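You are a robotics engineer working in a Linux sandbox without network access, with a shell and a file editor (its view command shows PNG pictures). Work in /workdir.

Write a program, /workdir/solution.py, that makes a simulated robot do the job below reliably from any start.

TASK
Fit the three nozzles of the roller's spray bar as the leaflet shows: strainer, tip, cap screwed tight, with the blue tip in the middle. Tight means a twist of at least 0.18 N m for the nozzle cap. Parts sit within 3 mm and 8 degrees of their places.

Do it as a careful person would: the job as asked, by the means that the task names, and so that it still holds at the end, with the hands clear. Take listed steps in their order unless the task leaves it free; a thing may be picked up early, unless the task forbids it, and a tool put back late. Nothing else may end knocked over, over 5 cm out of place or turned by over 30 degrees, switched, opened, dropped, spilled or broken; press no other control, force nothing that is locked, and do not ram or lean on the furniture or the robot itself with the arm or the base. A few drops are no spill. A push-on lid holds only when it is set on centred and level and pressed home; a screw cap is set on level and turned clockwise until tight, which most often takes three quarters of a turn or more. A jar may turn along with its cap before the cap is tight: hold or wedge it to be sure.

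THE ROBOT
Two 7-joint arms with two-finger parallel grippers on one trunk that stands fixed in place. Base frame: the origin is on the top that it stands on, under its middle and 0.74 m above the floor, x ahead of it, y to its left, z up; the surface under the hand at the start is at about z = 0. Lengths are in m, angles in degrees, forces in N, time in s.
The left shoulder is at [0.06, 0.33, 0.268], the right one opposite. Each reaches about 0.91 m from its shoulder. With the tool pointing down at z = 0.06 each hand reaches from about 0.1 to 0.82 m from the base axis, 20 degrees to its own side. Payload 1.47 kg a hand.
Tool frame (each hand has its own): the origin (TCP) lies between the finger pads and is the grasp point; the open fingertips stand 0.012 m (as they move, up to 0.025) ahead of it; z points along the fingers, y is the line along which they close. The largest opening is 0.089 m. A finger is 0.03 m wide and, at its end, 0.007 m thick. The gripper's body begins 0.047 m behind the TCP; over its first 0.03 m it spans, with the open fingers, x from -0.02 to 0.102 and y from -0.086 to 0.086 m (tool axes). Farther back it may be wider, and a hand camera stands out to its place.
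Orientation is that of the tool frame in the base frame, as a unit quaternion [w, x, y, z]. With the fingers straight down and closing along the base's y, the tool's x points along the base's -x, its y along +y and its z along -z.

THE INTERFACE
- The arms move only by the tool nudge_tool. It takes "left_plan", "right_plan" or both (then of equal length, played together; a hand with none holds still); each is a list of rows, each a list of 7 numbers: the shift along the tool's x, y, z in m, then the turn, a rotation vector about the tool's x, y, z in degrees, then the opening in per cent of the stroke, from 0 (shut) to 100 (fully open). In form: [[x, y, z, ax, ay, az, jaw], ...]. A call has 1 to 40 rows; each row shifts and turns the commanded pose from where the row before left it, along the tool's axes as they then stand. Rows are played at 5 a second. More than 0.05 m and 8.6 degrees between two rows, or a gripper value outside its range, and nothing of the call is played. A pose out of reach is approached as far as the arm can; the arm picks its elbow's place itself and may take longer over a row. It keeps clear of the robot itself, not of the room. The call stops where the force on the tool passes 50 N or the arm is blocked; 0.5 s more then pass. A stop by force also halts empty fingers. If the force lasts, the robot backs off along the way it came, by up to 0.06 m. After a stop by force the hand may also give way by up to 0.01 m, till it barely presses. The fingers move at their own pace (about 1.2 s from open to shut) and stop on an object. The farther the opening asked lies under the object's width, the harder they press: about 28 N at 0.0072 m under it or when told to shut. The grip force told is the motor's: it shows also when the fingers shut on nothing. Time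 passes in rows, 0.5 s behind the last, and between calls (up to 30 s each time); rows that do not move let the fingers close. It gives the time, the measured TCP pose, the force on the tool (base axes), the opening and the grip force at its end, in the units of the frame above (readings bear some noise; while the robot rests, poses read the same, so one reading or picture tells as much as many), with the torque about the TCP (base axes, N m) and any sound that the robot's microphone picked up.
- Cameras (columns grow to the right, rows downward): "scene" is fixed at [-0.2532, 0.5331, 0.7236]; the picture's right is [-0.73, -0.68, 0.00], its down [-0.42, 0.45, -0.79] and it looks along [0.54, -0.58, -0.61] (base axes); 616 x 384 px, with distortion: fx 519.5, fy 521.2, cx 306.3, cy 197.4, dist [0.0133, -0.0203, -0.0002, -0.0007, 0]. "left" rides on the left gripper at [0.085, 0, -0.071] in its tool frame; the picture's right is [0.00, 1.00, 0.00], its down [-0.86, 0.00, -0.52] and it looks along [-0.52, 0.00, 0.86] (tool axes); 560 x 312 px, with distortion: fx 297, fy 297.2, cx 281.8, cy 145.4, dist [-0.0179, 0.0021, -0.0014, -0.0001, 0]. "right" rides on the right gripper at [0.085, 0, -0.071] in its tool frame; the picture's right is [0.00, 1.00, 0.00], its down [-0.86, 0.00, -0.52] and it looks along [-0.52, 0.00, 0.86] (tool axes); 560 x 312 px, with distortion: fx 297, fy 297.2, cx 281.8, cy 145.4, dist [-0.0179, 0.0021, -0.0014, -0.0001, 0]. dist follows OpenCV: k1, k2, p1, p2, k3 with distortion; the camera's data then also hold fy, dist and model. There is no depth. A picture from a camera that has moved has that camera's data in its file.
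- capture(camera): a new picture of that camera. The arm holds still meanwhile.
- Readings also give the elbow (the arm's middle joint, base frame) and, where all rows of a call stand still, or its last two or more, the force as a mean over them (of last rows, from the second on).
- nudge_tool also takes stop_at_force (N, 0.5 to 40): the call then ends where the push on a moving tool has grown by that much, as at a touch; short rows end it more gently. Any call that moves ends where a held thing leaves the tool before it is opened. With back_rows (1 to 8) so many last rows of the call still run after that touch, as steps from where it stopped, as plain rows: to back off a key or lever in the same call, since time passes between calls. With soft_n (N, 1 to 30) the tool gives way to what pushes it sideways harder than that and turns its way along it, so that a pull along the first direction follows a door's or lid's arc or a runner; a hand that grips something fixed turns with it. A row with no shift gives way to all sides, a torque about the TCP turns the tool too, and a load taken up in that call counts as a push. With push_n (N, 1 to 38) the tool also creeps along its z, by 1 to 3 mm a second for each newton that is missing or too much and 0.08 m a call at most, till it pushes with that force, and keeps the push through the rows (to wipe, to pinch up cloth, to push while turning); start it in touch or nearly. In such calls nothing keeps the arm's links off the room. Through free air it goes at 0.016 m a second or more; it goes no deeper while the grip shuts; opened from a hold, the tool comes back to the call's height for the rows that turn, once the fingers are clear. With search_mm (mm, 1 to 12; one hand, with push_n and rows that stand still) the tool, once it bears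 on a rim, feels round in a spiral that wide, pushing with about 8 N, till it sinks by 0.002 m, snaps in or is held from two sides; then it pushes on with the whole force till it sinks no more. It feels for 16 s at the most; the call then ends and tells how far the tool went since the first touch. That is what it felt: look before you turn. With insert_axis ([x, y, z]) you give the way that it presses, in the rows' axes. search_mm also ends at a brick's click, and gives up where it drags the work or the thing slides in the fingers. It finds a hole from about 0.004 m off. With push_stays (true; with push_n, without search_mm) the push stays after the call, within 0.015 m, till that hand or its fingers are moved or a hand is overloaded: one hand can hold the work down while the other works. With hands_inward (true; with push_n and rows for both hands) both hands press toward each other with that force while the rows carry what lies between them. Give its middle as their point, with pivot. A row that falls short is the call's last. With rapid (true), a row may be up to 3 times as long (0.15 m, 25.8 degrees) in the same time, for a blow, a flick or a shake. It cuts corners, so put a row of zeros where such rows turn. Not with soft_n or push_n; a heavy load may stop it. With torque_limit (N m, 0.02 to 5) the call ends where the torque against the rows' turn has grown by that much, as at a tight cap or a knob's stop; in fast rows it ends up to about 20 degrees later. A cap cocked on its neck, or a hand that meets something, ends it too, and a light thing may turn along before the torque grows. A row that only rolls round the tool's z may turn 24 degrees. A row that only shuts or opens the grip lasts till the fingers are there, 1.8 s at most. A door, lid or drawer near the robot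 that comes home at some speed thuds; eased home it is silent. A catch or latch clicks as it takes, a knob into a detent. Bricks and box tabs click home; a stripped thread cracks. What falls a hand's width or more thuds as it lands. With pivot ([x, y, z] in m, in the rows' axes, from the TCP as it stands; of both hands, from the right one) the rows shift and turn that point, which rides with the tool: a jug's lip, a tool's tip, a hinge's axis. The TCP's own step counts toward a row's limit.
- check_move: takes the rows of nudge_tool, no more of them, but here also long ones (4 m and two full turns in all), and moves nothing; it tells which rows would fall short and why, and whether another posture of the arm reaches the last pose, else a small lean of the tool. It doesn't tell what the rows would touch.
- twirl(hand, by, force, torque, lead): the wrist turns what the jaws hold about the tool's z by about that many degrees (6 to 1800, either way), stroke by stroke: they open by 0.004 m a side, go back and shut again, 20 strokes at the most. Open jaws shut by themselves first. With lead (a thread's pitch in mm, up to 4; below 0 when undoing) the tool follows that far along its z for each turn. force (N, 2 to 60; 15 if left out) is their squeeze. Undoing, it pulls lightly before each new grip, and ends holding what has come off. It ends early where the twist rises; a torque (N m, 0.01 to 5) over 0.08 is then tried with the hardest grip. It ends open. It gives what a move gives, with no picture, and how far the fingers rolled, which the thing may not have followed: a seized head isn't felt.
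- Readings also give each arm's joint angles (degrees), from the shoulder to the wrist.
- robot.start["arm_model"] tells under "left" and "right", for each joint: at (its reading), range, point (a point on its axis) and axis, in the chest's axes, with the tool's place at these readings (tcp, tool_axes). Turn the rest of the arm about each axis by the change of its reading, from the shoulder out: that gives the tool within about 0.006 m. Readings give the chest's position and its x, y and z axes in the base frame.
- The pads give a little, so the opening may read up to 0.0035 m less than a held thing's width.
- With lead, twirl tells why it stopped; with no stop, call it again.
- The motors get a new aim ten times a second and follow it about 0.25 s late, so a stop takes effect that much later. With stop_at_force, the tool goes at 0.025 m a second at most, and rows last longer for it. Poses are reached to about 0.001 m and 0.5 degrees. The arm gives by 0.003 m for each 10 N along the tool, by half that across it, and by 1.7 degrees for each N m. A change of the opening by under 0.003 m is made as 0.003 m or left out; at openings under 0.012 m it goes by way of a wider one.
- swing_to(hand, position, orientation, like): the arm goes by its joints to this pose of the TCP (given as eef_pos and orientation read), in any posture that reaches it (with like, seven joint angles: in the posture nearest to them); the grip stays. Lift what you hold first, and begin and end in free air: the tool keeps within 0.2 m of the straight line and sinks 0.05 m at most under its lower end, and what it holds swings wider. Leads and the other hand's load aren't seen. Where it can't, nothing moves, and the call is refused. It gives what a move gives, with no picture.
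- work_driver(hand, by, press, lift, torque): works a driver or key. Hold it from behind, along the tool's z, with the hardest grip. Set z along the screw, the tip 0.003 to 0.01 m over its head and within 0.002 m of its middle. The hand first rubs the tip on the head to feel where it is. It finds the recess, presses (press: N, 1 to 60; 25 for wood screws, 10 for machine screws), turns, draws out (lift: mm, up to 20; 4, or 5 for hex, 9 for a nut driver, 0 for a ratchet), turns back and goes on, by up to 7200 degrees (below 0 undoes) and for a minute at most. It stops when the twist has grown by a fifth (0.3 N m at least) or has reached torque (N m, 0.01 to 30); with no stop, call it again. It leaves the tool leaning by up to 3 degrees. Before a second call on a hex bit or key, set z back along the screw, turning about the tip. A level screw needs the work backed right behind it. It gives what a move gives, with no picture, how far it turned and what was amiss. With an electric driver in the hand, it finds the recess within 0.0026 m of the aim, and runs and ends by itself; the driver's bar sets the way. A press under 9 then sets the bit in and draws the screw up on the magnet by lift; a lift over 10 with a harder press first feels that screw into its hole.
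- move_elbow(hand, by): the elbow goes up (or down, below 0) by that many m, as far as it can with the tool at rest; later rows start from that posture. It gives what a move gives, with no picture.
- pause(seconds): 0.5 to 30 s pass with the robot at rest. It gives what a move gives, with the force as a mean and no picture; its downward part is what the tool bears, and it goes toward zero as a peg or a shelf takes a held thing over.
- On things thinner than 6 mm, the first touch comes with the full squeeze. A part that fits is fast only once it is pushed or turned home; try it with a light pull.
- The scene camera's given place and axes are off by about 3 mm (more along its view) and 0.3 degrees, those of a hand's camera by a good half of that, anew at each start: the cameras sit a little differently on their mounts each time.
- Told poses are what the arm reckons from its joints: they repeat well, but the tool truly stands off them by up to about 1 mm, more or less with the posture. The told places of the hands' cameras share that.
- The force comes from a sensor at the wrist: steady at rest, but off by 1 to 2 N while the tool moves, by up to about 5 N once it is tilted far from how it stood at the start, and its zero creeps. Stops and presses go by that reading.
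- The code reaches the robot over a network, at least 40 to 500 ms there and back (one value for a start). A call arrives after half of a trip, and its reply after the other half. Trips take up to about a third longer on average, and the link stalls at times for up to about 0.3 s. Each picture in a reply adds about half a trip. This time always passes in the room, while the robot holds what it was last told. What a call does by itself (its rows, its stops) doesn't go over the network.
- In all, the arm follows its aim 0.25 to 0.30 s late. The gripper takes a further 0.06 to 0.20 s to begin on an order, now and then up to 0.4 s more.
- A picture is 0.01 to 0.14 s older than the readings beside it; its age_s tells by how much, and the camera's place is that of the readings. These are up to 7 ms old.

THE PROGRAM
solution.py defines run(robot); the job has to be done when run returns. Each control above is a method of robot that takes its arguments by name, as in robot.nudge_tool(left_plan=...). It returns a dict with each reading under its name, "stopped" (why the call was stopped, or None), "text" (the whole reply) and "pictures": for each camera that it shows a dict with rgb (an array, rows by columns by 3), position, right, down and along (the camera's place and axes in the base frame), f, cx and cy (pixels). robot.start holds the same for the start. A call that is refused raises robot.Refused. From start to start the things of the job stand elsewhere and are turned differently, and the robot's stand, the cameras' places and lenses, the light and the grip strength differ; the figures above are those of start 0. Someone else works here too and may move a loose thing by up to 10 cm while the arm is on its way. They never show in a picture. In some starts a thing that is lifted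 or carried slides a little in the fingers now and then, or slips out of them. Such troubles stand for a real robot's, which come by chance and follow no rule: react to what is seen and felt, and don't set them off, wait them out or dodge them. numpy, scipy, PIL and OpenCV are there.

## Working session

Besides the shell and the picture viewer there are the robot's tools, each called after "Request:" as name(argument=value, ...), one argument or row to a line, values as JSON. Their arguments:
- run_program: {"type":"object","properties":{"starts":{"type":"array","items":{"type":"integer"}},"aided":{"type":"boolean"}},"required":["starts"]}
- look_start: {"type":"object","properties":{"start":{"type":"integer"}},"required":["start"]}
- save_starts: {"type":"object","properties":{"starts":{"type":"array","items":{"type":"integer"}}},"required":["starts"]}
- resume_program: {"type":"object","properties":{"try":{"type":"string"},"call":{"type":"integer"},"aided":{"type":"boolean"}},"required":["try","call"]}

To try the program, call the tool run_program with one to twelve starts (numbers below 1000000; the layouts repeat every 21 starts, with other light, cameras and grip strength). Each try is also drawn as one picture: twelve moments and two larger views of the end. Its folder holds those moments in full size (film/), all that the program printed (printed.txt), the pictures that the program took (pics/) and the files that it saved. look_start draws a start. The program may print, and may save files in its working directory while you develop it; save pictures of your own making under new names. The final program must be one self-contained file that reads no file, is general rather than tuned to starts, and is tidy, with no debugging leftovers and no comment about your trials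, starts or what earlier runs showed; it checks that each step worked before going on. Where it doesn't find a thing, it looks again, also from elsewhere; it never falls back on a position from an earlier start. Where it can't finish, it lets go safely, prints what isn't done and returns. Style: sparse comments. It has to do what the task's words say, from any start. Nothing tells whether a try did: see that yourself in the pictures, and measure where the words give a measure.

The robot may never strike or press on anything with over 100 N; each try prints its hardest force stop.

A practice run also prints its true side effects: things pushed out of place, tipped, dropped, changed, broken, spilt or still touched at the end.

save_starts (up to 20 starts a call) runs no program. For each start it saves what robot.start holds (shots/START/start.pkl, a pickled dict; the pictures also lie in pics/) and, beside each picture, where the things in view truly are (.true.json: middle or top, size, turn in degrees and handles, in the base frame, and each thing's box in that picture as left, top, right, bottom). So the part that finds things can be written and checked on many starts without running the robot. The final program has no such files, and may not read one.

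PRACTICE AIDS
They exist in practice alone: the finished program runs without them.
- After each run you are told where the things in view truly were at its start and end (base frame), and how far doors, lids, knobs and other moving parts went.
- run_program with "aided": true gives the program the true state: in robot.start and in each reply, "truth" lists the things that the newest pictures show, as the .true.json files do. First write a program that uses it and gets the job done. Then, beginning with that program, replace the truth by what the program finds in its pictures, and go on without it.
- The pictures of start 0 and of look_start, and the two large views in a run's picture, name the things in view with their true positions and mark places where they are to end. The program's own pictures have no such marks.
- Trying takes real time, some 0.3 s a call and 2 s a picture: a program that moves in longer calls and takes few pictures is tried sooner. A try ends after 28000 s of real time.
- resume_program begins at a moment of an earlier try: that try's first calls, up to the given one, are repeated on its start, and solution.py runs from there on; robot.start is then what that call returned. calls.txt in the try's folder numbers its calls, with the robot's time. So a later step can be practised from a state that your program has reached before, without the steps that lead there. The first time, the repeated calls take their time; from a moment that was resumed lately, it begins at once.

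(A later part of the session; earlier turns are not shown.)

```bash
cd /workdir; ls; ls tmp src; wc -l src/*; cat src/a_geometry.py src/b_models.py
```

```text
pics
runs
shots
solution.py
src
start0
tmp
src:
a_geometry.py
b_models.py
c_vision.py
d_kinematics.py
e_arm.py
f_grasps.py
g_job.py

tmp:
bars.pkl
base.py
bot2.py
build.sh
crop.py
dev.py
e1.py
e2.py
e3.py
e4.py
e5.py
e6.py
e7.py
e8.py
e9.py
ed.py
g1.py
g2.py
g3.py
g4.py
geo.py
kin.py
lg.sh
lib.py
m0.png
m1.png
m1.py
m1.txt
m2.txt
mock.py
mont.py
mrun.py
o1.txt
o2.txt
s0.png
show.py
sol.py
story.py
t1.py
t10.py
t11.py
t12.py
t13.py
t14.py
t15.py
t16.py
t17.py
t18.py
t19.py
t2.py
t3.py
t4.py
t5.py
t6.py
t7.py
t8.py
t9.py
trk.py
truth.py
v.png
v0.png
v1.png
view.py
x2.py
x_drop.py
x_up.py
xh.py
xres.py
   99 src/a_geometry.py
  132 src/b_models.py
  271 src/c_vision.py
  108 src/d_kinematics.py
  329 src/e_arm.py
   88 src/f_grasps.py
  371 src/g_job.py
 1398 total
"""Fits strainers, tips and caps to the three nozzles of the spray bar."""
from dataclasses import dataclass, field
from functools import lru_cache
from itertools import product

import cv2
import numpy as np
from numpy.linalg import inv, norm
from scipy.ndimage import map_coordinates
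from scipy.optimize import least_squares
from scipy.spatial.transform import Rotation


class Trouble(Exception):
    """A step did not work."""


class Refusal(Trouble):
    """The robot declined a call, and nothing moved."""


# ---------------------------------------------------------------- geometry

def pose(position=(0, 0, 0), turn=np.eye(3)):
    frame = np.eye(4)
    frame[:3, :3], frame[:3, 3] = turn, position
    return frame


def shift(x=0.0, y=0.0, z=0.0):
    return pose((x, y, z))


def spin(axis, degrees):
    i, j = {"x": (1, 2), "y": (2, 0), "z": (0, 1)}[axis]
    frame = np.eye(4)
    frame[i, i] = frame[j, j] = np.cos(np.radians(degrees))
    frame[j, i] = np.sin(np.radians(degrees))
    frame[i, j] = -frame[j, i]
    return frame


def flat(x, y, yaw):
    return shift(x, y) @ spin("z", yaw)


def apply(frames, points):
    return np.asarray(points) @ frames[..., :3, :3].swapaxes(-1, -2) + frames[..., None, :3, 3]


def heading(vector):
    return np.degrees(np.arctan2(vector[1], vector[0]))


def wrap(degrees, period=360):
    return (degrees + period / 2) % period - period / 2


def gap(a, b):
    """Distance and angle between two poses."""
    cosine = (np.sum(a[:3, :3] * b[:3, :3]) - 1) / 2
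    return norm(a[:3, 3] - b[:3, 3]), np.degrees(np.arccos(np.clip(cosine, -1, 1)))


DOWN = spin("y", 180)
CORNERS = np.array(list(product((-1, 1), repeat=3)))


@dataclass
class Block:
    """A box, its upright edges grown by a radius."""
    frame: np.ndarray
    half: tuple
    radius: float = 0.0

    def moved(self, frame):
        return Block(frame @ self.frame, self.half, self.radius)

    def corners(self, margin=0.0):
        return apply(self.frame, CORNERS * (np.add(self.half, (self.radius, self.radius, 0)) + margin))

    def skin(self, pitch):
        axes = [np.linspace(-h, h, int(np.ceil(2 * h / pitch)) + 1) for h in self.half]
        points = np.array(list(product(*axes)))
        return apply(self.frame, points[np.isclose(abs(points), self.half).any(1)])

    def distance(self, points):
        x, y, z = np.moveaxis(abs((points - self.frame[:3, 3]) @ self.frame[:3, :3]) - self.half, -1, 0)
        side = np.hypot(x.clip(0), y.clip(0)) + np.maximum(x, y).clip(None, 0) - self.radius
        return np.hypot(side.clip(0), z.clip(0)) + np.maximum(side, z).clip(None, 0)


def box(x, y, z, radius=0.0):
    spans = np.array([x, y, z], float)
    return Block(pose(spans.mean(1)), tuple(np.ptp(spans, axis=1) / 2), radius)


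def around(middle, half):
    return middle - half, middle + half


# ---------------------------------------------------------------- the things

# Bar frame: origin on the bench under the middle nozzle, x toward the leaflet, y along the bar.
NOZZLES = (-0.115, 0.0, 0.115)
RIM, BORE, BORE_HEIGHT = 0.092, 0.0076, 0.0915
CLAMPS = (-0.171, 0.171)
RACK_X, RACK_Y, RACK_PITCH, RACK_FLOOR = -0.1165, 0.236, 0.055, 0.004
COLOURED = [box(around(0, 0.026), around(y, 0.013), (0, 0.066)) for y in CLAMPS]
COLOURED += [box(around(0, 0.048), around(y, 0.016), (0, 0.008)) for y in CLAMPS]
COLOURED += [box(around(0, 0.015), y, (0.025, 0.056)) for y in ((-0.226, -0.19), (0.19, 0.252))]
BAR = COLOURED + [box(around(0, 0.015), around(0, 0.19), (0.025, 0.056))]
BAR += [box(around(0, 0.028), around(y, 0.011), (0.030, 0.050)) for y in NOZZLES]
BAR += [box(around(0, 0.018), around(y, 0.015), (0.022, 0.060)) for y in NOZZLES]
NECKS = [box((0, 0), (y, y), (0.05, RIM), 0.013) for y in NOZZLES]
RACKS = [box(around(RACK_X, 0.0175), around(y, 0.078), (0, top)) for y, top in ((-RACK_Y, 0.010), (RACK_Y, 0.016))]
RACK_FEET = [box(around(RACK_X, 0.0175), around(y, 0.096), (0, RACK_FLOOR)) for y in (-RACK_Y, RACK_Y)]
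# The wall with its posts, the stores along it, the lamp overhead and the benches to either side.
KEEP_OUT = [box((0.41, 2), (-2, 2), (0, 2)), box((0.26, 2), (-2, 2), (0, 0.24)), box((-0.05, 2), (-2, 2), (1.2, 2)),
            box((-0.4, 2), (-2, -0.85), (0, 0.35)), box((-0.4, 2), (0.85, 2), (0, 0.35))]

# Leaflet frame: origin at the middle of its lower edge, from which it leans back along x.
LEAN = 27
LEAFLET = box((0, 0.002), around(0, 0.21), (0, 0.305)).moved(spin("y", LEAN))

# Marks to find the furniture by: colour, height, weight and places.
BAR_MARKS = [
    ("green", 0.055, 2.0, list(product((-0.018, -0.006, 0.006, 0.018), CLAMPS))),
    ("green", 0.055, -2.0, list(product((-0.055, 0.055), CLAMPS)) + list(product((0,), (-0.225, -0.115, 0.115, 0.225)))),
    ("dark", 0.085, 1.0, list(product((0,), NOZZLES))),
    ("dark", 0.045, 1.0, list(product((-0.018, 0.018), NOZZLES))),
    ("dark", 0.045, -2.0, list(product((-0.018, 0, 0.018), (-0.0575, 0.0575)))),
    ("pale", 0.010, 1.0, list(product(around(RACK_X, 0.011), (-0.31, -0.263, -0.209, -0.16, 0.16, 0.209, 0.263, 0.31)))),
    ("pale", 0.010, -1.0, list(product(around(RACK_X, 0.028), (-0.31, -0.263, -0.209, -0.16, 0.16, 0.209, 0.263, 0.31)))),
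]
LEAFLET_MARKS = [
    ("pale", 0.0, 2.0, list(product((0.008,), np.linspace(-0.2, 0.2, 11)))),
    ("pale", 0.0, -2.0, list(product((-0.008,), np.linspace(-0.2, 0.2, 11)))),
] + [("pale", z, weight, list(product((z * np.tan(np.radians(LEAN)),), (-y, y))))
     for z in (0.01, 0.05, 0.1) for weight, y in ((0.5, 0.202), (-0.5, 0.218))]


def circle(radius, height, count=24):
    angles = np.linspace(0, 2 * np.pi, count, endpoint=False)
    return np.stack([radius * np.cos(angles), radius * np.sin(angles), np.full(count, height)], 1)


def turned(*rings):
    """Convex pieces of a turned part from rings in mm: height, radius, colouring up to the next."""
    return [(np.vstack([circle(r0, z0), circle(r1, z1)]) / 1000, shade)
            for (z0, r0, shade), (z1, r1, _) in zip(rings, rings[1:]) if shade is not None]


@dataclass(eq=False)
class Kind:
    """A sort of part. Its frame lies in its foot, z along its axis, a cap's wings along x."""
    name: str
    colour: str
    pieces: list
    height: float
    radius: float
    entry: float     # the height of its foot just before it can touch the nozzle
    seat: float      # the height of its foot once it is set on
    play: float      # how far over its seat it may be let go
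    rests: tuple     # the tilts at which it comes to rest
    holds: tuple     # where it is gripped to fit it: height, width
    spares: tuple    # where else it can be gripped
    mouth: tuple = ()  # its open end: height, a radius on the rim, a radius inside
    winged: bool = False

    def __post_init__(self):
        self.points = np.vstack([points for points, _ in self.pieces])

    def gape(self, width):
        """An opening that clears the part, held at this width."""
        return round(max(width, 2 * self.radius) + 0.011, 3)


STRAINER = Kind(
    "strainer", "green",
    turned((0, 5.8, 1), (1, 6.6, 1), (4.8, 6.6, None), (4.8, 6.3, 0), (20.8, 6.3, None), (20.8, 7.2, 1), (28, 7.2, None),
           (28, 10.5, 1), (31, 10.5, None), (31.1, 5, 0.7), (31.2, 5, None)),
    height=0.031, radius=0.0105, entry=0.094, seat=0.0645, play=0.012, rests=(0, 82, 180),
    holds=((0.0295, 0.021),), spares=((0.012, 0.013), (0.005, 0.013)), mouth=(0.031, 0.008, 0.0025))
RED, BLUE = (Kind(
    f"{colour} tip", colour,
    turned((0, 4.2, 1), (6, 4.5, None), (6, 10.5, 1), (8.7, 10.5, None), (8.7, 6.5, 1), (19.5, 6.5, 1), (21, 5, None),
           (21.1, 2.2, 0), (21.2, 2.2, None)),
    height=0.021, radius=0.0105, entry=0.0975, seat=0.0895, play=0.003, rests=(0, 42, 110, 180),
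    holds=((0.0155, 0.013),), spares=((0.0074, 0.021),)) for colour in ("red", "blue"))
CAP = Kind(
    "cap", "yellow",
    turned((-0.1, 12, 0.7), (0, 12, None), (0, 16.5, 1), (18.5, 16.5, None), (18.6, 7, 0), (18.7, 7, None))
    + [(box(around(0, 0.023), around(0, 0.0025), (0.001, 0.0165)).corners(), 1)],
    height=0.0185, radius=0.0165, entry=0.098, seat=0.0868, play=0.0025, rests=(0, 90, 180),
    holds=((0.009, 0.033), (0.014, 0.033)), spares=((0.009, 0.046),), mouth=(0, 0.0148, 0.0105), winged=True)
STEPS = ((STRAINER,) * 3, (RED, BLUE, RED), (CAP,) * 3)


@dataclass(eq=False)
class Part:
    kind: Kind
    frame: np.ndarray
    score: float = 0.0
    detail: float = 0.0
    due: float = 0.0  # for a part that creeps, the time at which it gets to this place

    @property
    def middle(self):
        return self.frame[:3, 3] + self.frame[:3, 2] * self.kind.height / 2

    @property
    def tilt(self):
        return np.degrees(np.arccos(self.frame[2, 2].clip(-1, 1)))

    def moved(self, frame):
        return Part(self.kind, frame @ self.frame, self.score, self.detail)

    def points(self):
        return apply(self.frame, self.kind.points)

    def blocks(self):
        body = box((0, 0), (0, 0), (0, self.kind.height), self.kind.radius)
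        wings = [box(around(0, 0.023), around(0, 0.0025), (0, self.kind.height))] * self.kind.winged
        return [block.moved(self.frame) for block in [body] + wings]


def resting(kind, tilt, roll=0.0):
    """A part that rests on the level zero, its middle over the origin."""
    part = Part(kind, spin("y", tilt) @ spin("z", roll) @ shift(z=-kind.height / 2))
    return part.moved(shift(z=-part.points()[:, 2].min()))
```

```bash
cd /workdir; cat src/c_vision.py
```

```text
# ---------------------------------------------------------------- seeing

def ramp(values, low, high):
    return np.clip((values - low) / (high - low), 0, 1)


class View:
    """A picture, with its camera and its colours told apart."""

    def __init__(self, picture):
        self.rgb = np.asarray(picture["rgb"])
        axes = np.array([picture["right"], picture["down"], picture["along"]]).T
        self.camera = pose(picture["position"], Rotation.from_matrix(axes).as_matrix())
        self.focal = np.array([picture["f"], picture.get("fy", picture["f"])])
        self.centre = np.array([picture["cx"], picture["cy"]])
        self.tool, self.opening = None, STROKE
        self.lens = np.array(picture.get("dist", np.zeros(5)), float)
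        r, g, b = cv2.split(cv2.GaussianBlur(self.rgb.astype(np.float32), (0, 0), 0.6))
        top = np.maximum(np.maximum(r, g), b) + 10
        usual = np.percentile(top, 60)
        self.light = np.log((r + g + b) / 3 + 6)
        relative = self.light - cv2.GaussianBlur(self.light, (0, 0), 20)
        tint = (top - 10 - np.minimum(np.minimum(r, g), b)) / top
        sallow = (3 * g - 2 * r - b) / top
        self.maps = {
            "green": ramp((g - np.maximum(r, b)) / top, 0.05, 0.25),
            "red": ramp((r - g - abs(g - b)) / top, 0.15, 0.45),
            "blue": ramp((b - np.maximum(r, g)) / top, 0.15, 0.40),
            "yellow": ramp((g - b - 0.5 * abs(r - g)) / np.clip(top, 0.7 * usual, 1.2 * usual), 0.28, 0.46),
            "dark": ramp(-relative, 0.1, 0.6) * ramp(r - b, 25, 5),
            "grey": ramp(tint, 0.8 * np.median(tint), 0.5 * np.median(tint)),
            "pale": ramp(tint, 0.28, 0.14) * ramp(relative, -0.15, 0.15),
            "glare": np.maximum(ramp(top / usual, 1.1, 1.25) * ramp(tint, 0.5, 0.4),
                                ramp(top / usual, 0.75, 0.95) * ramp(sallow - np.median(sallow), 0.04, 0.1)),
        }

    def project(self, points):
        local = (points - self.camera[:3, 3]) @ self.camera[:3, :3]
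        x, y = np.moveaxis(local[..., :2] / local[..., 2:].clip(1e-3), -1, 0).clip(-3, 3)
        k1, k2, p1, p2, k3 = self.lens
        r2 = (x * x + y * y).clip(None, 1.6)
        scale = 1 + r2 * (k1 + r2 * (k2 + r2 * k3))
        bent = (x * scale + 2 * p1 * x * y + p2 * (r2 + 2 * x * x), y * scale + 2 * p2 * x * y + p1 * (r2 + 2 * y * y))
        return np.stack(bent, -1) * self.focal + self.centre

    def sample(self, image, points, mode="constant"):
        pixels = self.project(points)
        return map_coordinates(image, [pixels[..., 1], pixels[..., 0]], order=1, mode=mode)

    def on_level(self, pixel, height):
        matrix = np.array([[self.focal[0], 0, self.centre[0]], [0, self.focal[1], self.centre[1]], [0, 0, 1]])
        ideal = cv2.undistortPoints(np.array([[pixel]], float), matrix, self.lens)[0, 0]
        ray = self.camera[:3, :3] @ [*ideal, 1]
        return self.camera[:3, 3] + ray * (height - self.camera[2, 3]) / min(ray[2], -1e-3)

    def cover(self, blocks, margin):
        """Which pixels show none of the blocks."""
        clear = np.ones(self.light.shape, np.float32)
        for block in blocks:
            outline = cv2.convexHull(np.rint(self.project(block.corners(margin))).astype(np.int32))
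            cv2.fillConvexPoly(clear, outline, 0)
        return clear

    def past_fingers(self):
        return self.cover([block.moved(self.tool) for block in fingers(self.opening)], 0.0005)

    def scale(self, point):
        """Pixels to the metre at a point."""
        return self.focal[0] / max((point - self.camera[:3, 3]) @ self.camera[:3, 2], 0.02)

    def detail(self, point):
        """Pixels to the metre along the bench, the worst way."""
        ray = self.camera[:3, 3] - point
        return self.focal[0] * ray[2] / (ray @ ray)


def locate(views, marks, frame, x_span, y_span, yaw_span, pitch=0.005, reach=0.36):
    """The pose on the bench, within spans in a frame, at which the marks match the views best."""
    pad = int(reach / pitch)
    xs, ys = (np.arange(low - pad * pitch, high + pad * pitch, pitch) for low, high in (x_span, y_span))
    size = (len(xs) - 2 * pad, len(ys) - 2 * pad)
    plans = {}
    for colour, height in {mark[:2] for mark in marks}:
        grid = apply(frame, np.stack(np.broadcast_arrays(xs[:, None], ys, height), -1))
        plans[colour, height] = cv2.GaussianBlur(sum(view.sample(view.maps[colour], grid) for view in views), (0, 0), 1.2)
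    guesses = []
    for yaw in np.arange(*yaw_span, 1.5):
        total = np.zeros(size)
        for colour, height, weight, places in marks:
            for i, j in pad + np.rint(np.array(places) @ spin("z", yaw)[:2, :2].T / pitch).astype(int):
                total += weight / len(places) * plans[colour, height][i:i + size[0], j:j + size[1]]
        i, j = np.unravel_index(total.argmax(), size)
        guesses.append((total[i, j], xs[pad + i], ys[pad + j], yaw))
    score, x, y, yaw = max(guesses)
    return frame @ flat(x, y, yaw), score


def find_bore(view, guess):
    """The middle of a bare nozzle's black bore near a guess, or None."""
    middle = np.array([*guess[:2], BORE_HEIGHT])
    for span, pitch in ((0.014, 0.0007), (0.0008, 0.0001)):
        steps = np.arange(-span, span + pitch / 2, pitch)
        middles = middle + list(product(steps, steps, [0]))
        inner, outer = (view.sample(view.light, middles[:, None] + circle(BORE + step, 0, 48), "nearest")
                        for step in (-0.001, 0.001))
        contrast = np.tanh((outer - inner) / 0.6).mean(1)
        middle = middles[contrast.argmax()]
    return middle if contrast.max() > 0.35 else None


class Patch:
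    """The piece of a picture round a part, in which its drawn shape is held against its colour."""

    def __init__(self, view, colour, clear, place):
        clear = np.maximum(clear, colour > 0.3)
        self.view, self.scale = view, view.scale(place)
        half = int(0.045 * self.scale) + 3
        middle = np.rint(view.project(place)).astype(int)
        self.corner, self.size = middle - half, 2 * half + 1
        crop = np.hstack([np.eye(2), -self.corner[:, None]])
        self.seen, self.clear, self.glare = (cv2.warpAffine(image, crop, (self.size,) * 2)
                                             for image in (colour, clear, view.maps["glare"] * (1 - colour)))
        self.brush = cv2.getStructuringElement(cv2.MORPH_ELLIPSE, (2 * int(0.004 * self.scale + 1) + 1,) * 2)

    def draw(self, part):
        fine = 4 if self.size < 120 else 2
        canvas = np.zeros((self.size * fine,) * 2, np.uint8)
        points = part.points()
        cuts = np.cumsum([len(piece) for piece, _ in part.kind.pieces])[:-1]
        pixels = np.split(np.rint(((self.view.project(points) - self.corner + 0.5) * fine - 0.5) * 16).astype(np.int32), cuts)
        facing = np.sign((self.view.camera[:3, 3] - part.middle) @ part.frame[:3, 2])
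        for index in np.argsort([facing * piece[:, 2].mean() for piece, _ in part.kind.pieces]):
            cv2.fillConvexPoly(canvas, cv2.convexHull(pixels[index]), 255 * part.kind.pieces[index][1], cv2.LINE_8, 4)
        return cv2.resize(canvas, (self.size,) * 2, interpolation=cv2.INTER_AREA).astype(np.float32) / 255

    def telling(self, part):
        """How much each pixel counts; glare may whiten the broad top of a cap."""
        return self.clear * (1 - 0.85 * self.glare) if part.kind is CAP else self.clear

    def shown(self, part):
        """The share of the part that nothing hides."""
        shape = self.draw(part)
        return float((shape * self.clear).sum() / (shape.sum() + 1e-6))

    def score(self, part):
        """The overlap of shape and colour."""
        shape = self.draw(part)
        near = cv2.dilate(shape, self.brush) * self.telling(part)
        return float((np.minimum(shape, self.seen) * near).sum() / ((np.maximum(shape, self.seen) * near).sum() + 1))

    def hollow(self, part):
        """How much darker the inside of a part's mouth looks than its rim."""
        height, *radii = part.kind.mouth
        rim, inside = (self.view.sample(self.view.light, apply(part.frame, circle(radius, height)), "nearest")
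                       for radius in radii)
        return np.median(rim - inside)

    def belief(self, part):
        """The score, weighed by what speaks for this way of resting."""
        belief = self.score(part) + (0.04 + 0.3 * (1 - self.shown(part)) if part.tilt < 5 else 0)
        if part.kind.mouth and (part.tilt < 5 if part.kind.mouth[0] else part.tilt > 175):
            belief += 0.3 * (ramp(self.hollow(part), 0.08, 0.3) - 0.5)
        if part.kind is STRAINER:
            mesh = apply(part.frame, [(0, 0, z) for z in np.linspace(0.005, 0.02, 6)])
            metal = sum(self.view.sample(self.view.maps[colour], mesh, "nearest") for colour in ("grey", "green", "dark"))
            belief -= 0.2 * (1 - metal.clip(0, 1).mean())
        return belief

    def slide(self, part):
        """The part, moved level to where its shape matches best."""
        shape = self.draw(part)
        votes = cv2.filter2D((2 * self.seen - 1) * self.telling(part), -1, shape - 0.5 * (cv2.dilate(shape, self.brush) - shape),
                             borderType=cv2.BORDER_CONSTANT)
        move = np.array(cv2.minMaxLoc(votes)[3]) - self.size // 2
        return part.moved(pose(self.view.on_level(self.view.project(part.middle) + move, part.middle[2]) - part.middle))

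    def fit(self, part, leeway, axes=np.eye(3)):
        """Adjust a part's pose by about the leeway: m along the axes, then degrees about them."""
        pivot, leeway = pose(part.middle, axes), np.array(leeway, float)
        free = np.flatnonzero(leeway)
        steps = np.repeat([0.6 / self.scale, 4.0], 3)[free]
        weights = (cv2.dilate(self.draw(part), self.brush, iterations=2) > 0) * self.telling(part)

        def posed(values):
            motion = np.zeros(6)
            motion[free] = values * steps
            return part.moved(pivot @ pose(motion[:3], Rotation.from_rotvec(motion[3:], degrees=True).as_matrix()) @ inv(pivot))

        def misses(values):
            difference = cv2.GaussianBlur((self.draw(posed(values)) - self.seen) * weights, (0, 0), 1.0)
            return np.concatenate([difference.ravel(), values * steps / leeway[free]])

        values = np.zeros(len(free))
        for _ in range(12):
            slopes = np.stack([misses(values + unit) - misses(values - unit) for unit in np.eye(len(free))], 1) / 2
            move = np.linalg.lstsq(slopes, -misses(values), rcond=None)[0]
            values += move / max(1, abs(move).max() / 4)
            if abs(move).max() < 0.05:
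                break
        result = posed(values)
        result.score = self.score(result)
        return result


def refit(view, part, leeway, axes=np.eye(3), hidden=()):
    """A part's pose, adjusted to a hand's picture; as it was if the picture cannot show it."""
    patch = Patch(view, view.maps[part.kind.colour], view.past_fingers() * view.cover(hidden, 0.001), part.middle)
    return patch.fit(part, leeway, axes) if patch.shown(part) > 0.4 else part


def floor_under(part, bar):
    """The height on which a part stands at its place: the bench, a rack, its foot or the floor of a hole."""
    x, y, _ = apply(inv(bar), [part.middle])[0]
    for rack, foot in zip(RACKS, RACK_FEET):
        if rack.distance(np.array([x, y, 0.002])) < 0:
            hole = wrap(abs(y) - RACK_Y, RACK_PITCH)
            return RACK_FLOOR if np.hypot(x - RACK_X, hole) < 0.008 and part.tilt < 10 else 2 * rack.half[2]
        if foot.distance(np.array([x, y, 0.002])) < 0.002:
            return RACK_FLOOR
    return 0.0


def fit_loose(patch, kind, pixel, bar):
    """The way of resting that best explains a patch of a kind's colour."""
    guesses = []
    for tilt in kind.rests:
        level = tilt % 180 == 0
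        yaws = (range(0, 180, 20) if kind.winged else [0]) if level else range(0, 360, 20)
        parts = [resting(kind, tilt, roll).moved(spin("z", yaw))
                 for yaw, roll in product(yaws, (50, 90, 130) if kind.winged and not level else [0])]
        parts = [patch.slide(part.moved(shift(*patch.view.on_level(pixel, part.middle[2])[:2]))) for part in parts]
        guesses.append(max(((patch.belief(part), part) for part in parts), key=lambda guess: guess[0]))
    fits = []
    for (belief, part), floor in product(guesses, (0.0, RACK_FLOOR, *(2 * rack.half[2] for rack in RACKS))):
        raised = part.moved(pose(patch.view.on_level(patch.view.project(part.middle), part.middle[2] + floor) - part.middle))
        if belief > max(0.35, max(guess[0] for guess in guesses) - 0.2) and floor in (0, floor_under(raised, bar)):
            fit = patch.fit(raised, (0.01, 0.01, 0, 0, 0, 40 * (kind.winged or 5 < part.tilt < 175)))
            fits.append((patch.belief(fit) - 0.1 * (floor_under(fit, bar) != floor), fit))
    return max(fits, key=lambda fit: fit[0])[1] if fits else None


def find_loose(view, clear, plain, bar, kinds):
    """The parts of these kinds on the bench, given which pixels are clear and which hold nothing of like colour."""
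    found = []
    for kind in kinds:
        colour = view.maps[kind.colour] * plain
        left = (colour > 0.5).astype(np.uint8)
        for _ in range(12):
            _, labels, stats, _ = cv2.connectedComponentsWithStats(left)
            if len(stats) < 2 or stats[1:, 4].max() < 12:
                break
            blob = labels == 1 + stats[1:, 4].argmax()
            depth = cv2.distanceTransform(blob.astype(np.uint8), cv2.DIST_L2, 3)
            pixel = np.array(cv2.minMaxLoc(depth)[3], float)
            place = view.on_level(pixel, kind.height / 2)
            x, y, _ = apply(inv(bar), [place])[0]
            size = blob.sum() / (np.pi * (kind.radius * view.scale(place)) ** 2)
            part = None
            if -0.48 < x < 0.26 and abs(y) < 0.75 and 0.25 < size < 6:
                patch = Patch(view, colour, clear, place)
                part = fit_loose(patch, kind, pixel, bar)
            if (part and part.score > 0.55 and patch.shown(part) > 0.6
                    and all(norm(part.middle - known.middle) > 0.015 for known in found)):
                part.detail = view.detail(part.middle) * patch.shown(part) ** 2
                found.append(part)
                left *= view.cover(part.blocks(), 0.001).astype(np.uint8)
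            else:
                left[blob] = 0
    return found
```

```bash
cd /workdir; cat src/g_job.py
```

```text
# ---------------------------------------------------------------- the job

# Places in the bar frame to look down on, the likeliest first.
LOOKOUTS = [(-0.04, -0.17), (-0.26, -0.17), (-0.26, 0.17), (-0.04, 0.17), (-0.15, 0.45), (-0.15, -0.45), (-0.12, 0.0),
            (0.06, -0.35), (0.06, 0.0), (0.06, 0.35), (-0.34, 0.42), (-0.34, 0.0), (-0.34, -0.42)]
TIGHT = 0.3
LEAD = 17  # seconds to get ahead of a part that creeps


class Job:
    def __init__(self, robot):
        self.robot, self.room = robot, Room()
        self.arms = Arms(robot, self.room)
        self.nozzles = {}
        self.tight = set()
        self.chance = np.random.default_rng(0)
        self.setbacks = self.passed = 0

    # -- finding things

    def place_furniture(self, views):
        bar, score = locate(views, BAR_MARKS, np.eye(4), (0.1, 0.75), (-0.55, 0.55), (-90, 90))
        if score > 2:
            self.room.bar = bar
            self.room.leaflet, _ = locate(views, LEAFLET_MARKS, bar, (0.0, 0.26), (-0.25, 0.25), (-35, 35))
        return score > 2

    def look_out(self, x, y):
        return self.arms.look_down(self.room.bar @ shift(x, y), 0.42)

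    def survey(self):
        views = [View(picture) for picture in self.robot.start["pictures"].values()]
        found = self.place_furniture(views)
        for arm in self.arms.both:
            if not found:
                arm.glide(shift(z=0.15) @ arm.tool)
            arm.park()
        for y in (0.0, -0.25, 0.25):
            if not found:
                views += filter(None, [self.arms.look_down(shift(0.3, y), 0.6)])
                found = self.place_furniture(views)
        if not found:
            raise Trouble("the spray bar was not found")
        near = list(filter(None, (self.look_out(x, y) for x, y in LOOKOUTS[:4])))
        self.place_furniture(views + near)
        for arm in (self.arms.active, self.arms.active.other):
            self.calibrate(arm)
        self.align_bar()
        for view in near:
            self.room.note(view)
        for x, y in LOOKOUTS[4:]:
            if len(self.room.loose) < len(self.room.wanted()) and (view := self.look_out(x, y)):
                self.room.note(view)
        return True

    def calibrate(self, arm):
        """Look at each bare nozzle from two sides, for its place and for the true place of the camera."""
        sightings = []
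        for index, y in enumerate(NOZZLES):
            nozzle = self.room.bar @ shift(0, y, RIM)
            for side in (90, -90)[::(-1) ** index]:
                yaws = np.arange(-60, 61, 20)
                tools = [nozzle @ spin("z", side + yaw) @ shift(0.05 * (index == 1), 0, 0.06) @ DOWN for yaw in yaws]
                view = self.arms.look_from(tools, abs(yaws) / 20, [arm])
                bore = None if view is None else find_bore(view, nozzle[:3, 3])
                if bore is not None:
                    sightings.append((index, view, bore))
        if len(sightings) < 2:
            return

        def misses(values):
            result = [0.15 * values[:3]]
            for index, view, bore in sightings:
                ray, offset = bore - view.camera[:3, 3], view.tool[:3, :3] @ values[:3]
                result.append((bore + offset - ray * offset[2] / ray[2])[:2] - values[3 + 2 * index:5 + 2 * index])
            return np.concatenate(result) * 1000

        start = apply(self.room.bar, [(0, y, 0) for y in NOZZLES])[:, :2].ravel()
        solution = least_squares(misses, np.concatenate([np.zeros(3), start]), x_scale=0.001, loss="soft_l1")
        arm.mount = arm.mount + solution.x[:3]
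        for (index, _, _), miss in zip(sightings, solution.fun[3:].reshape(-1, 2)):
            if norm(miss) < 1.2:
                self.nozzles[arm, index] = solution.x[3 + 2 * index:5 + 2 * index]

    def align_bar(self):
        if not all(self.serving(index) for index in range(len(NOZZLES))):
            raise Trouble("the three bare nozzles were not all found")
        along, middle = np.polyfit([NOZZLES[index] for _, index in self.nozzles], list(self.nozzles.values()), 1)
        self.room.bar = flat(*middle, heading(along) - 90)

    def serving(self, index):
        return [arm for arm in self.arms.both if (arm, index) in self.nozzles]

    def find(self, kind):
        """A loose part of a kind, just seen from near."""
        lookouts = list(LOOKOUTS)
        while True:
            hand = self.arms.active.tool[:3, 3]
            parts = sorted((part for part in self.room.loose if part.kind is kind), key=lambda part: norm(part.middle - hand))
            if parts:
                part = parts[self.passed % len(parts)]
                self.room.loose.remove(part)
                view = self.arms.look_down(flat(*part.middle[:2], heading(self.room.bar[:, 0])), 0.26)
                if view:
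                    self.room.note(view)
                if seen := twin(part, self.room.loose, 0.02):
                    return seen
            elif lookouts:
                if view := self.look_out(*lookouts.pop(0)):
                    self.room.note(view)
            else:
                raise Trouble(f"no {kind.name} was found")

    def sight(self, arm, part):
        self.room.note(arm.look())
        seen = twin(part, self.room.loose, 0.12)
        if seen is None:
            raise Trouble(f"the {part.kind.name} is not where it was")
        return seen

    def watch(self, arm, part):
        """Where to meet a part: one that has fallen over may creep along."""
        first = self.sight(arm, part)
        if first.tilt < 5:
            return first
        begin = arm.clock
        arm.call("pause", seconds=2)
        second = self.sight(arm, first)
        speed = (second.middle - first.middle) * (1, 1, 0) / (arm.clock - begin)
        if not 0.0004 < norm(speed) < 0.004:
            return second
        ahead = second.moved(pose(speed * LEAD))
        ahead.due = arm.clock + LEAD
        self.room.loose[self.room.loose.index(second)] = ahead
        return ahead

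    # -- handling

    def pick(self, part, grasps, arms=None):
        """Take a part with the best grasp that is free; whether there was one."""
        seen_from = None
        for _ in range(5):
            options = list(grasps(part))
            costs = np.array([option.cost for option in options])
            if seen_from is None:
                costs += 0.5 * self.setbacks * self.chance.random(len(costs))
            else:
                costs += [gap(seen_from, option.tool)[1] / 30 for option in options]
            paths = [[above(option.tool, distance) for distance in (0.07, 0.03, 0)] for option in options]
            choice = self.arms.approach(paths, costs, [part.kind.gape(option.width) for option in options], [part], arms)
            if choice is None:
                return False
            arm = self.arms.active
            if seen_from is not None:
                distance, angle = gap(seen_from, arm.tool)
                if angle < 25 and (arm.clock < part.due - 5 if part.due else distance < 0.015):
                    self.take(arm, part, options[choice])
                    return True
            seen_from, part = arm.tool, self.watch(arm, part)
        raise Trouble(f"the {part.kind.name} does not keep its place")

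    def take(self, arm, part, grasp):
        name, opening, aside = part.kind.name, arm.jaws, np.eye(4)
        try:
            if arm.feel(grasp.tool, 5, 0.003):
                raise Trouble(f"the fingers met something beside the {name}")
            if part.due > arm.clock + 1.3:
                arm.call("pause", seconds=part.due - arm.clock - 0.8)
            miss = (inv(arm.tool) @ grasp.tool)[:3, 3] * (1, 0, 1)
            arm.set_jaws(grasp.narrowest - SQUEEZE)
            if not arm.holds() or arm.opening > grasp.width + 0.002:
                arm.set_jaws(opening)
                raise Trouble(f"the {name} was not gripped as meant")
            arm.load = part.moved(pose(miss) @ inv(grasp.tool))
            self.room.loose.remove(part)
            aside = self.room.way_out(part)
            if aside[:3, 3].any():
                arm.feel(shift(z=0.003) @ aside @ grasp.tool, 4, 0.002)
        finally:
            arm.retreat(aside @ above(grasp.tool))

    def load_has_slid(self, arm):
        """Measure where the part sits in the fingers; whether it has left its place there."""
        view, axes = arm.look(), arm.tool[:3, :3]
        if not arm.holds():
            raise Trouble(f"the {arm.load.kind.name} slipped out of the fingers")
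        meant = arm.load.moved(view.tool)
        near = refit(view, meant, (0.003, 0.001, 0, 0, 0, 0), axes)
        leaning = refit(view, near, (0.003, 0.001, 0, 0, 20, 0), axes)
        tilted = leaning.score > near.score + 0.08 and gap(leaning.frame, near.frame)[1] > 7
        slid = tilted or near.score < 0.35 or norm(near.middle - meant.middle) > 0.0025
        seen = leaning if tilted else near if slid else meant.moved(pose((near.middle - meant.middle) / 2))
        arm.load = seen.moved(inv(view.tool))
        return slid

    def put_down(self, arm, arms):
        """Set the held part on a free spot of the bench that one of these arms can reach."""
        self.load_has_slid(arm)
        spots = apply(self.room.bar, list(product(np.arange(-0.25, -0.05, 0.02), np.arange(-0.3, 0.31, 0.02), [0.0])))
        room = np.min([block.distance(spots) for block in self.room.blocks()], axis=0)
        stretch = np.min([abs(norm(spots - other.chain.foot, axis=1) - 0.42) for other in arms], axis=0)
        costs = 6 * ramp(room, 0.07, 0.02) + 4 * ramp(stretch, 0.08, 0.25) + norm(spots - arm.tool[:3, 3], axis=1)
        for foot in (np.zeros(3), arm.chain.foot, arm.other.chain.foot):
            costs += 4 * ramp(norm(spots - foot, axis=1), 0.26, 0.14)
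        pitches = [*resting_pitches(arm.load), *range(-45, 46, 15)]
        settings = sorted((setting(arm.load, arm.opening, pitch) for pitch in pitches), key=lambda setting: setting[0])
        ways = list(product(np.argsort(costs)[:60:4], range(0, 360, 30), settings[:3]))
        places = [flat(*spots[spot, :2], yaw) @ tool for spot, yaw, (_, tool) in ways]
        opening = arm.load.kind.gape(arm.opening)
        choice = self.arms.approach([[shift(z=0.045) @ place, shift(z=0.002) @ place] for place in places],
                                    [costs[spot] + cost for spot, _, (cost, _) in ways], opening, arms=[arm])
        if choice is None:
            raise Trouble(f"there is no room to set the {arm.load.kind.name} down")
        try:
            for height, force, pace in ((0.018, 3, 0.003), (-0.008, 2, 0.0008)):
                if arm.feel(shift(z=height) @ places[choice], force, pace):
                    break
            self.room.loose.append(arm.load.moved(arm.tool))
            arm.load = None
            arm.set_jaws(opening)
        finally:
            arm.retreat(above(places[choice]))

    def recover(self, arms):
        arm = self.arms.active
        if arm.load is not None and not arm.holds():
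            self.room.loose.append(resting(arm.load.kind, 0).moved(shift(*arm.tool[:2, 3])))
            arm.load = None
        if arm.load is not None:
            self.put_down(arm, arms)

    # -- fitting

    def set_on(self, arm, index):
        kind = arm.load.kind
        seat = shift(*self.nozzles[arm, index], kind.seat)
        rise = RIM + 0.04 - kind.seat
        opening = kind.gape(arm.opening)
        turns = [seat @ spin("z", yaw) for yaw in range(0, 360, 15)]
        choice = self.arms.approach([[shift(z=z) @ turn @ inv(arm.load.frame) for z in (rise, 0)] for turn in turns], 0, opening, [index], [arm])
        if choice is None:
            raise Trouble(f"the {arm.name} hand cannot reach nozzle {index + 1}")
        if self.load_has_slid(arm):
            raise Trouble(f"the {kind.name} slid in the fingers")
        goal = turns[choice] @ inv(arm.load.frame)
        try:
            self.feel_in(arm, goal)
            arm.load = None
            arm.set_jaws(opening)
        finally:
            arm.retreat(shift(z=rise if arm.load else 0.045) @ goal)
        part = self.seen_on(arm, Part(kind, turns[choice]))
        if part.score < 0.4 or abs(part.frame[2, 3] - kind.seat) > 0.003:
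            raise Trouble(f"the {kind.name} does not sit on nozzle {index + 1}")
        self.room.fitted[index].append(part)

    def feel_in(self, arm, goal):
        """Lower the held part onto its nozzle, feeling for the opening."""
        kind = arm.load.kind
        entry = shift(z=kind.entry - kind.seat) @ goal
        for _ in range(3):
            arm.feel(entry, 3, 0.002)
            arm.play(arm.still() * 2, push_n=6, search_mm=3)
            if not arm.holds():
                raise Trouble(f"the {kind.name} slipped out of the fingers")
            if arm.tool[2, 3] - goal[2, 3] < kind.play:
                return
            arm.retreat(shift(z=0.02) @ entry)
            if self.load_has_slid(arm):
                break
        raise Trouble(f"the {kind.name} did not go onto the nozzle")

    def seen_on(self, arm, part):
        """A part on a nozzle at the height and turn that a picture shows."""
        view = arm.look()
        axes = spin("z", heading(view.tool[:, 0]))[:3, :3]
        return refit(view, part, (0, 0.002, 0.005, 0, 0, 40 * part.kind.winged), axes)

    def fit(self, kind, index):
        """Fit a part, or else move it to where it can be taken for that; whether it is fitted."""
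        self.recover(self.serving(index))
        if self.pick(self.find(kind), fitting_grasps, self.serving(index)):
            self.set_on(self.arms.active, index)
            return True
        if not self.pick(self.find(kind), shifting_grasps):
            self.passed += 1
        return False

    def stroke(self, index):
        """Grip the cap anew and turn it clockwise as far as the hand can; whether it became tight."""
        cap, hold = self.room.fitted[index][-1], CAP.holds[0]
        for length, arm in product((180, 120, 60, 30), sorted(self.serving(index), key=lambda arm: arm is not self.arms.active)):
            seated = Part(CAP, shift(*self.nozzles[arm, index], CAP.seat) @ spin("z", heading(cap.frame[:, 0])))
            yaws = np.array([-25, 0, 25, 155, 180, 205])
            grips = [grasp_pose(seated.frame, hold, yaw) for yaw in yaws]
            paths = [[shift(z=0.045) @ grip] + [grip @ spin("z", turn) for turn in range(0, length + 1, 15)] for grip in grips]
            choice = self.arms.approach(paths, abs(wrap(yaws, 180)) / 100, 0.056, [index], [arm])
            if choice is not None:
                break
        else:
            raise Trouble("no hand can turn the cap")
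        try:
            if arm.feel(grips[choice], 5, 0.004):
                raise Trouble("the fingers met something beside the cap")
            slack = arm.reading("moment")[2]
            arm.set_jaws(hold[1] - SQUEEZE)
            if abs(arm.opening - hold[1]) > 0.004:
                raise Trouble("the cap was not gripped as meant")
            tight = self.turn(arm, length, slack)
            turned = inv(grips[choice]) @ arm.tool
        finally:
            arm.set_jaws(0.056)
            arm.retreat(shift(z=0.045) @ arm.tool)
        guess = Part(CAP, seated.frame @ spin("z", -heading(turned[:, 0])))
        self.room.fitted[index][-1] = self.seen_on(arm, guess)
        return tight

    def turn(self, arm, length, slack):
        begin = heading(arm.tool[:, 0])
        stopped = arm.play(arm.roll(6) * (length // 6), push_n=5, torque_limit=0.15)
        while stopped and (begin - heading(arm.tool[:, 0]) + 30) % 360 - 30 < length:
            if arm.reading("moment")[2] - slack >= TIGHT:
                return True
            arm.play(arm.roll(2.5) + arm.still())
        return False

    # -- the whole job

    def persist(self, tries, step, *arguments):
        """Repeat a step until it reports success."""
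        self.setbacks = self.passed = 0
        for _ in range(tries):
            try:
                if step(*arguments):
                    return True
            except Trouble as trouble:
                print(f"Trying again: {trouble}.")
                self.setbacks += 1
        return False

    def work(self):
        if not self.persist(3, self.survey):
            return
        for number, step in enumerate(STEPS):
            for index, kind in enumerate(step):
                fitted = len(self.room.fitted[index]) == number and self.persist(16, self.fit, kind, index)
                if fitted and kind is CAP and self.persist(30, self.stroke, index):
                    self.tight.add(index)

    def leave(self):
        self.recover(self.arms.both)
        self.arms.active.park()
        return True

    def undone(self):
        for index, parts in enumerate(self.room.fitted):
            missing = [step[index].name for step in STEPS[len(parts):]]
            if missing:
                yield f"nozzle {index + 1} lacks its {', '.join(missing)}"
            elif index not in self.tight:
                yield f"the cap of nozzle {index + 1} is not tight"


def run(robot):
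    job = Job(robot)
    job.work()
    job.persist(3, job.leave)
    undone = "; ".join(job.undone())
    print(f"Not done: {undone}." if undone else "All three nozzles are fitted and tight.")
```

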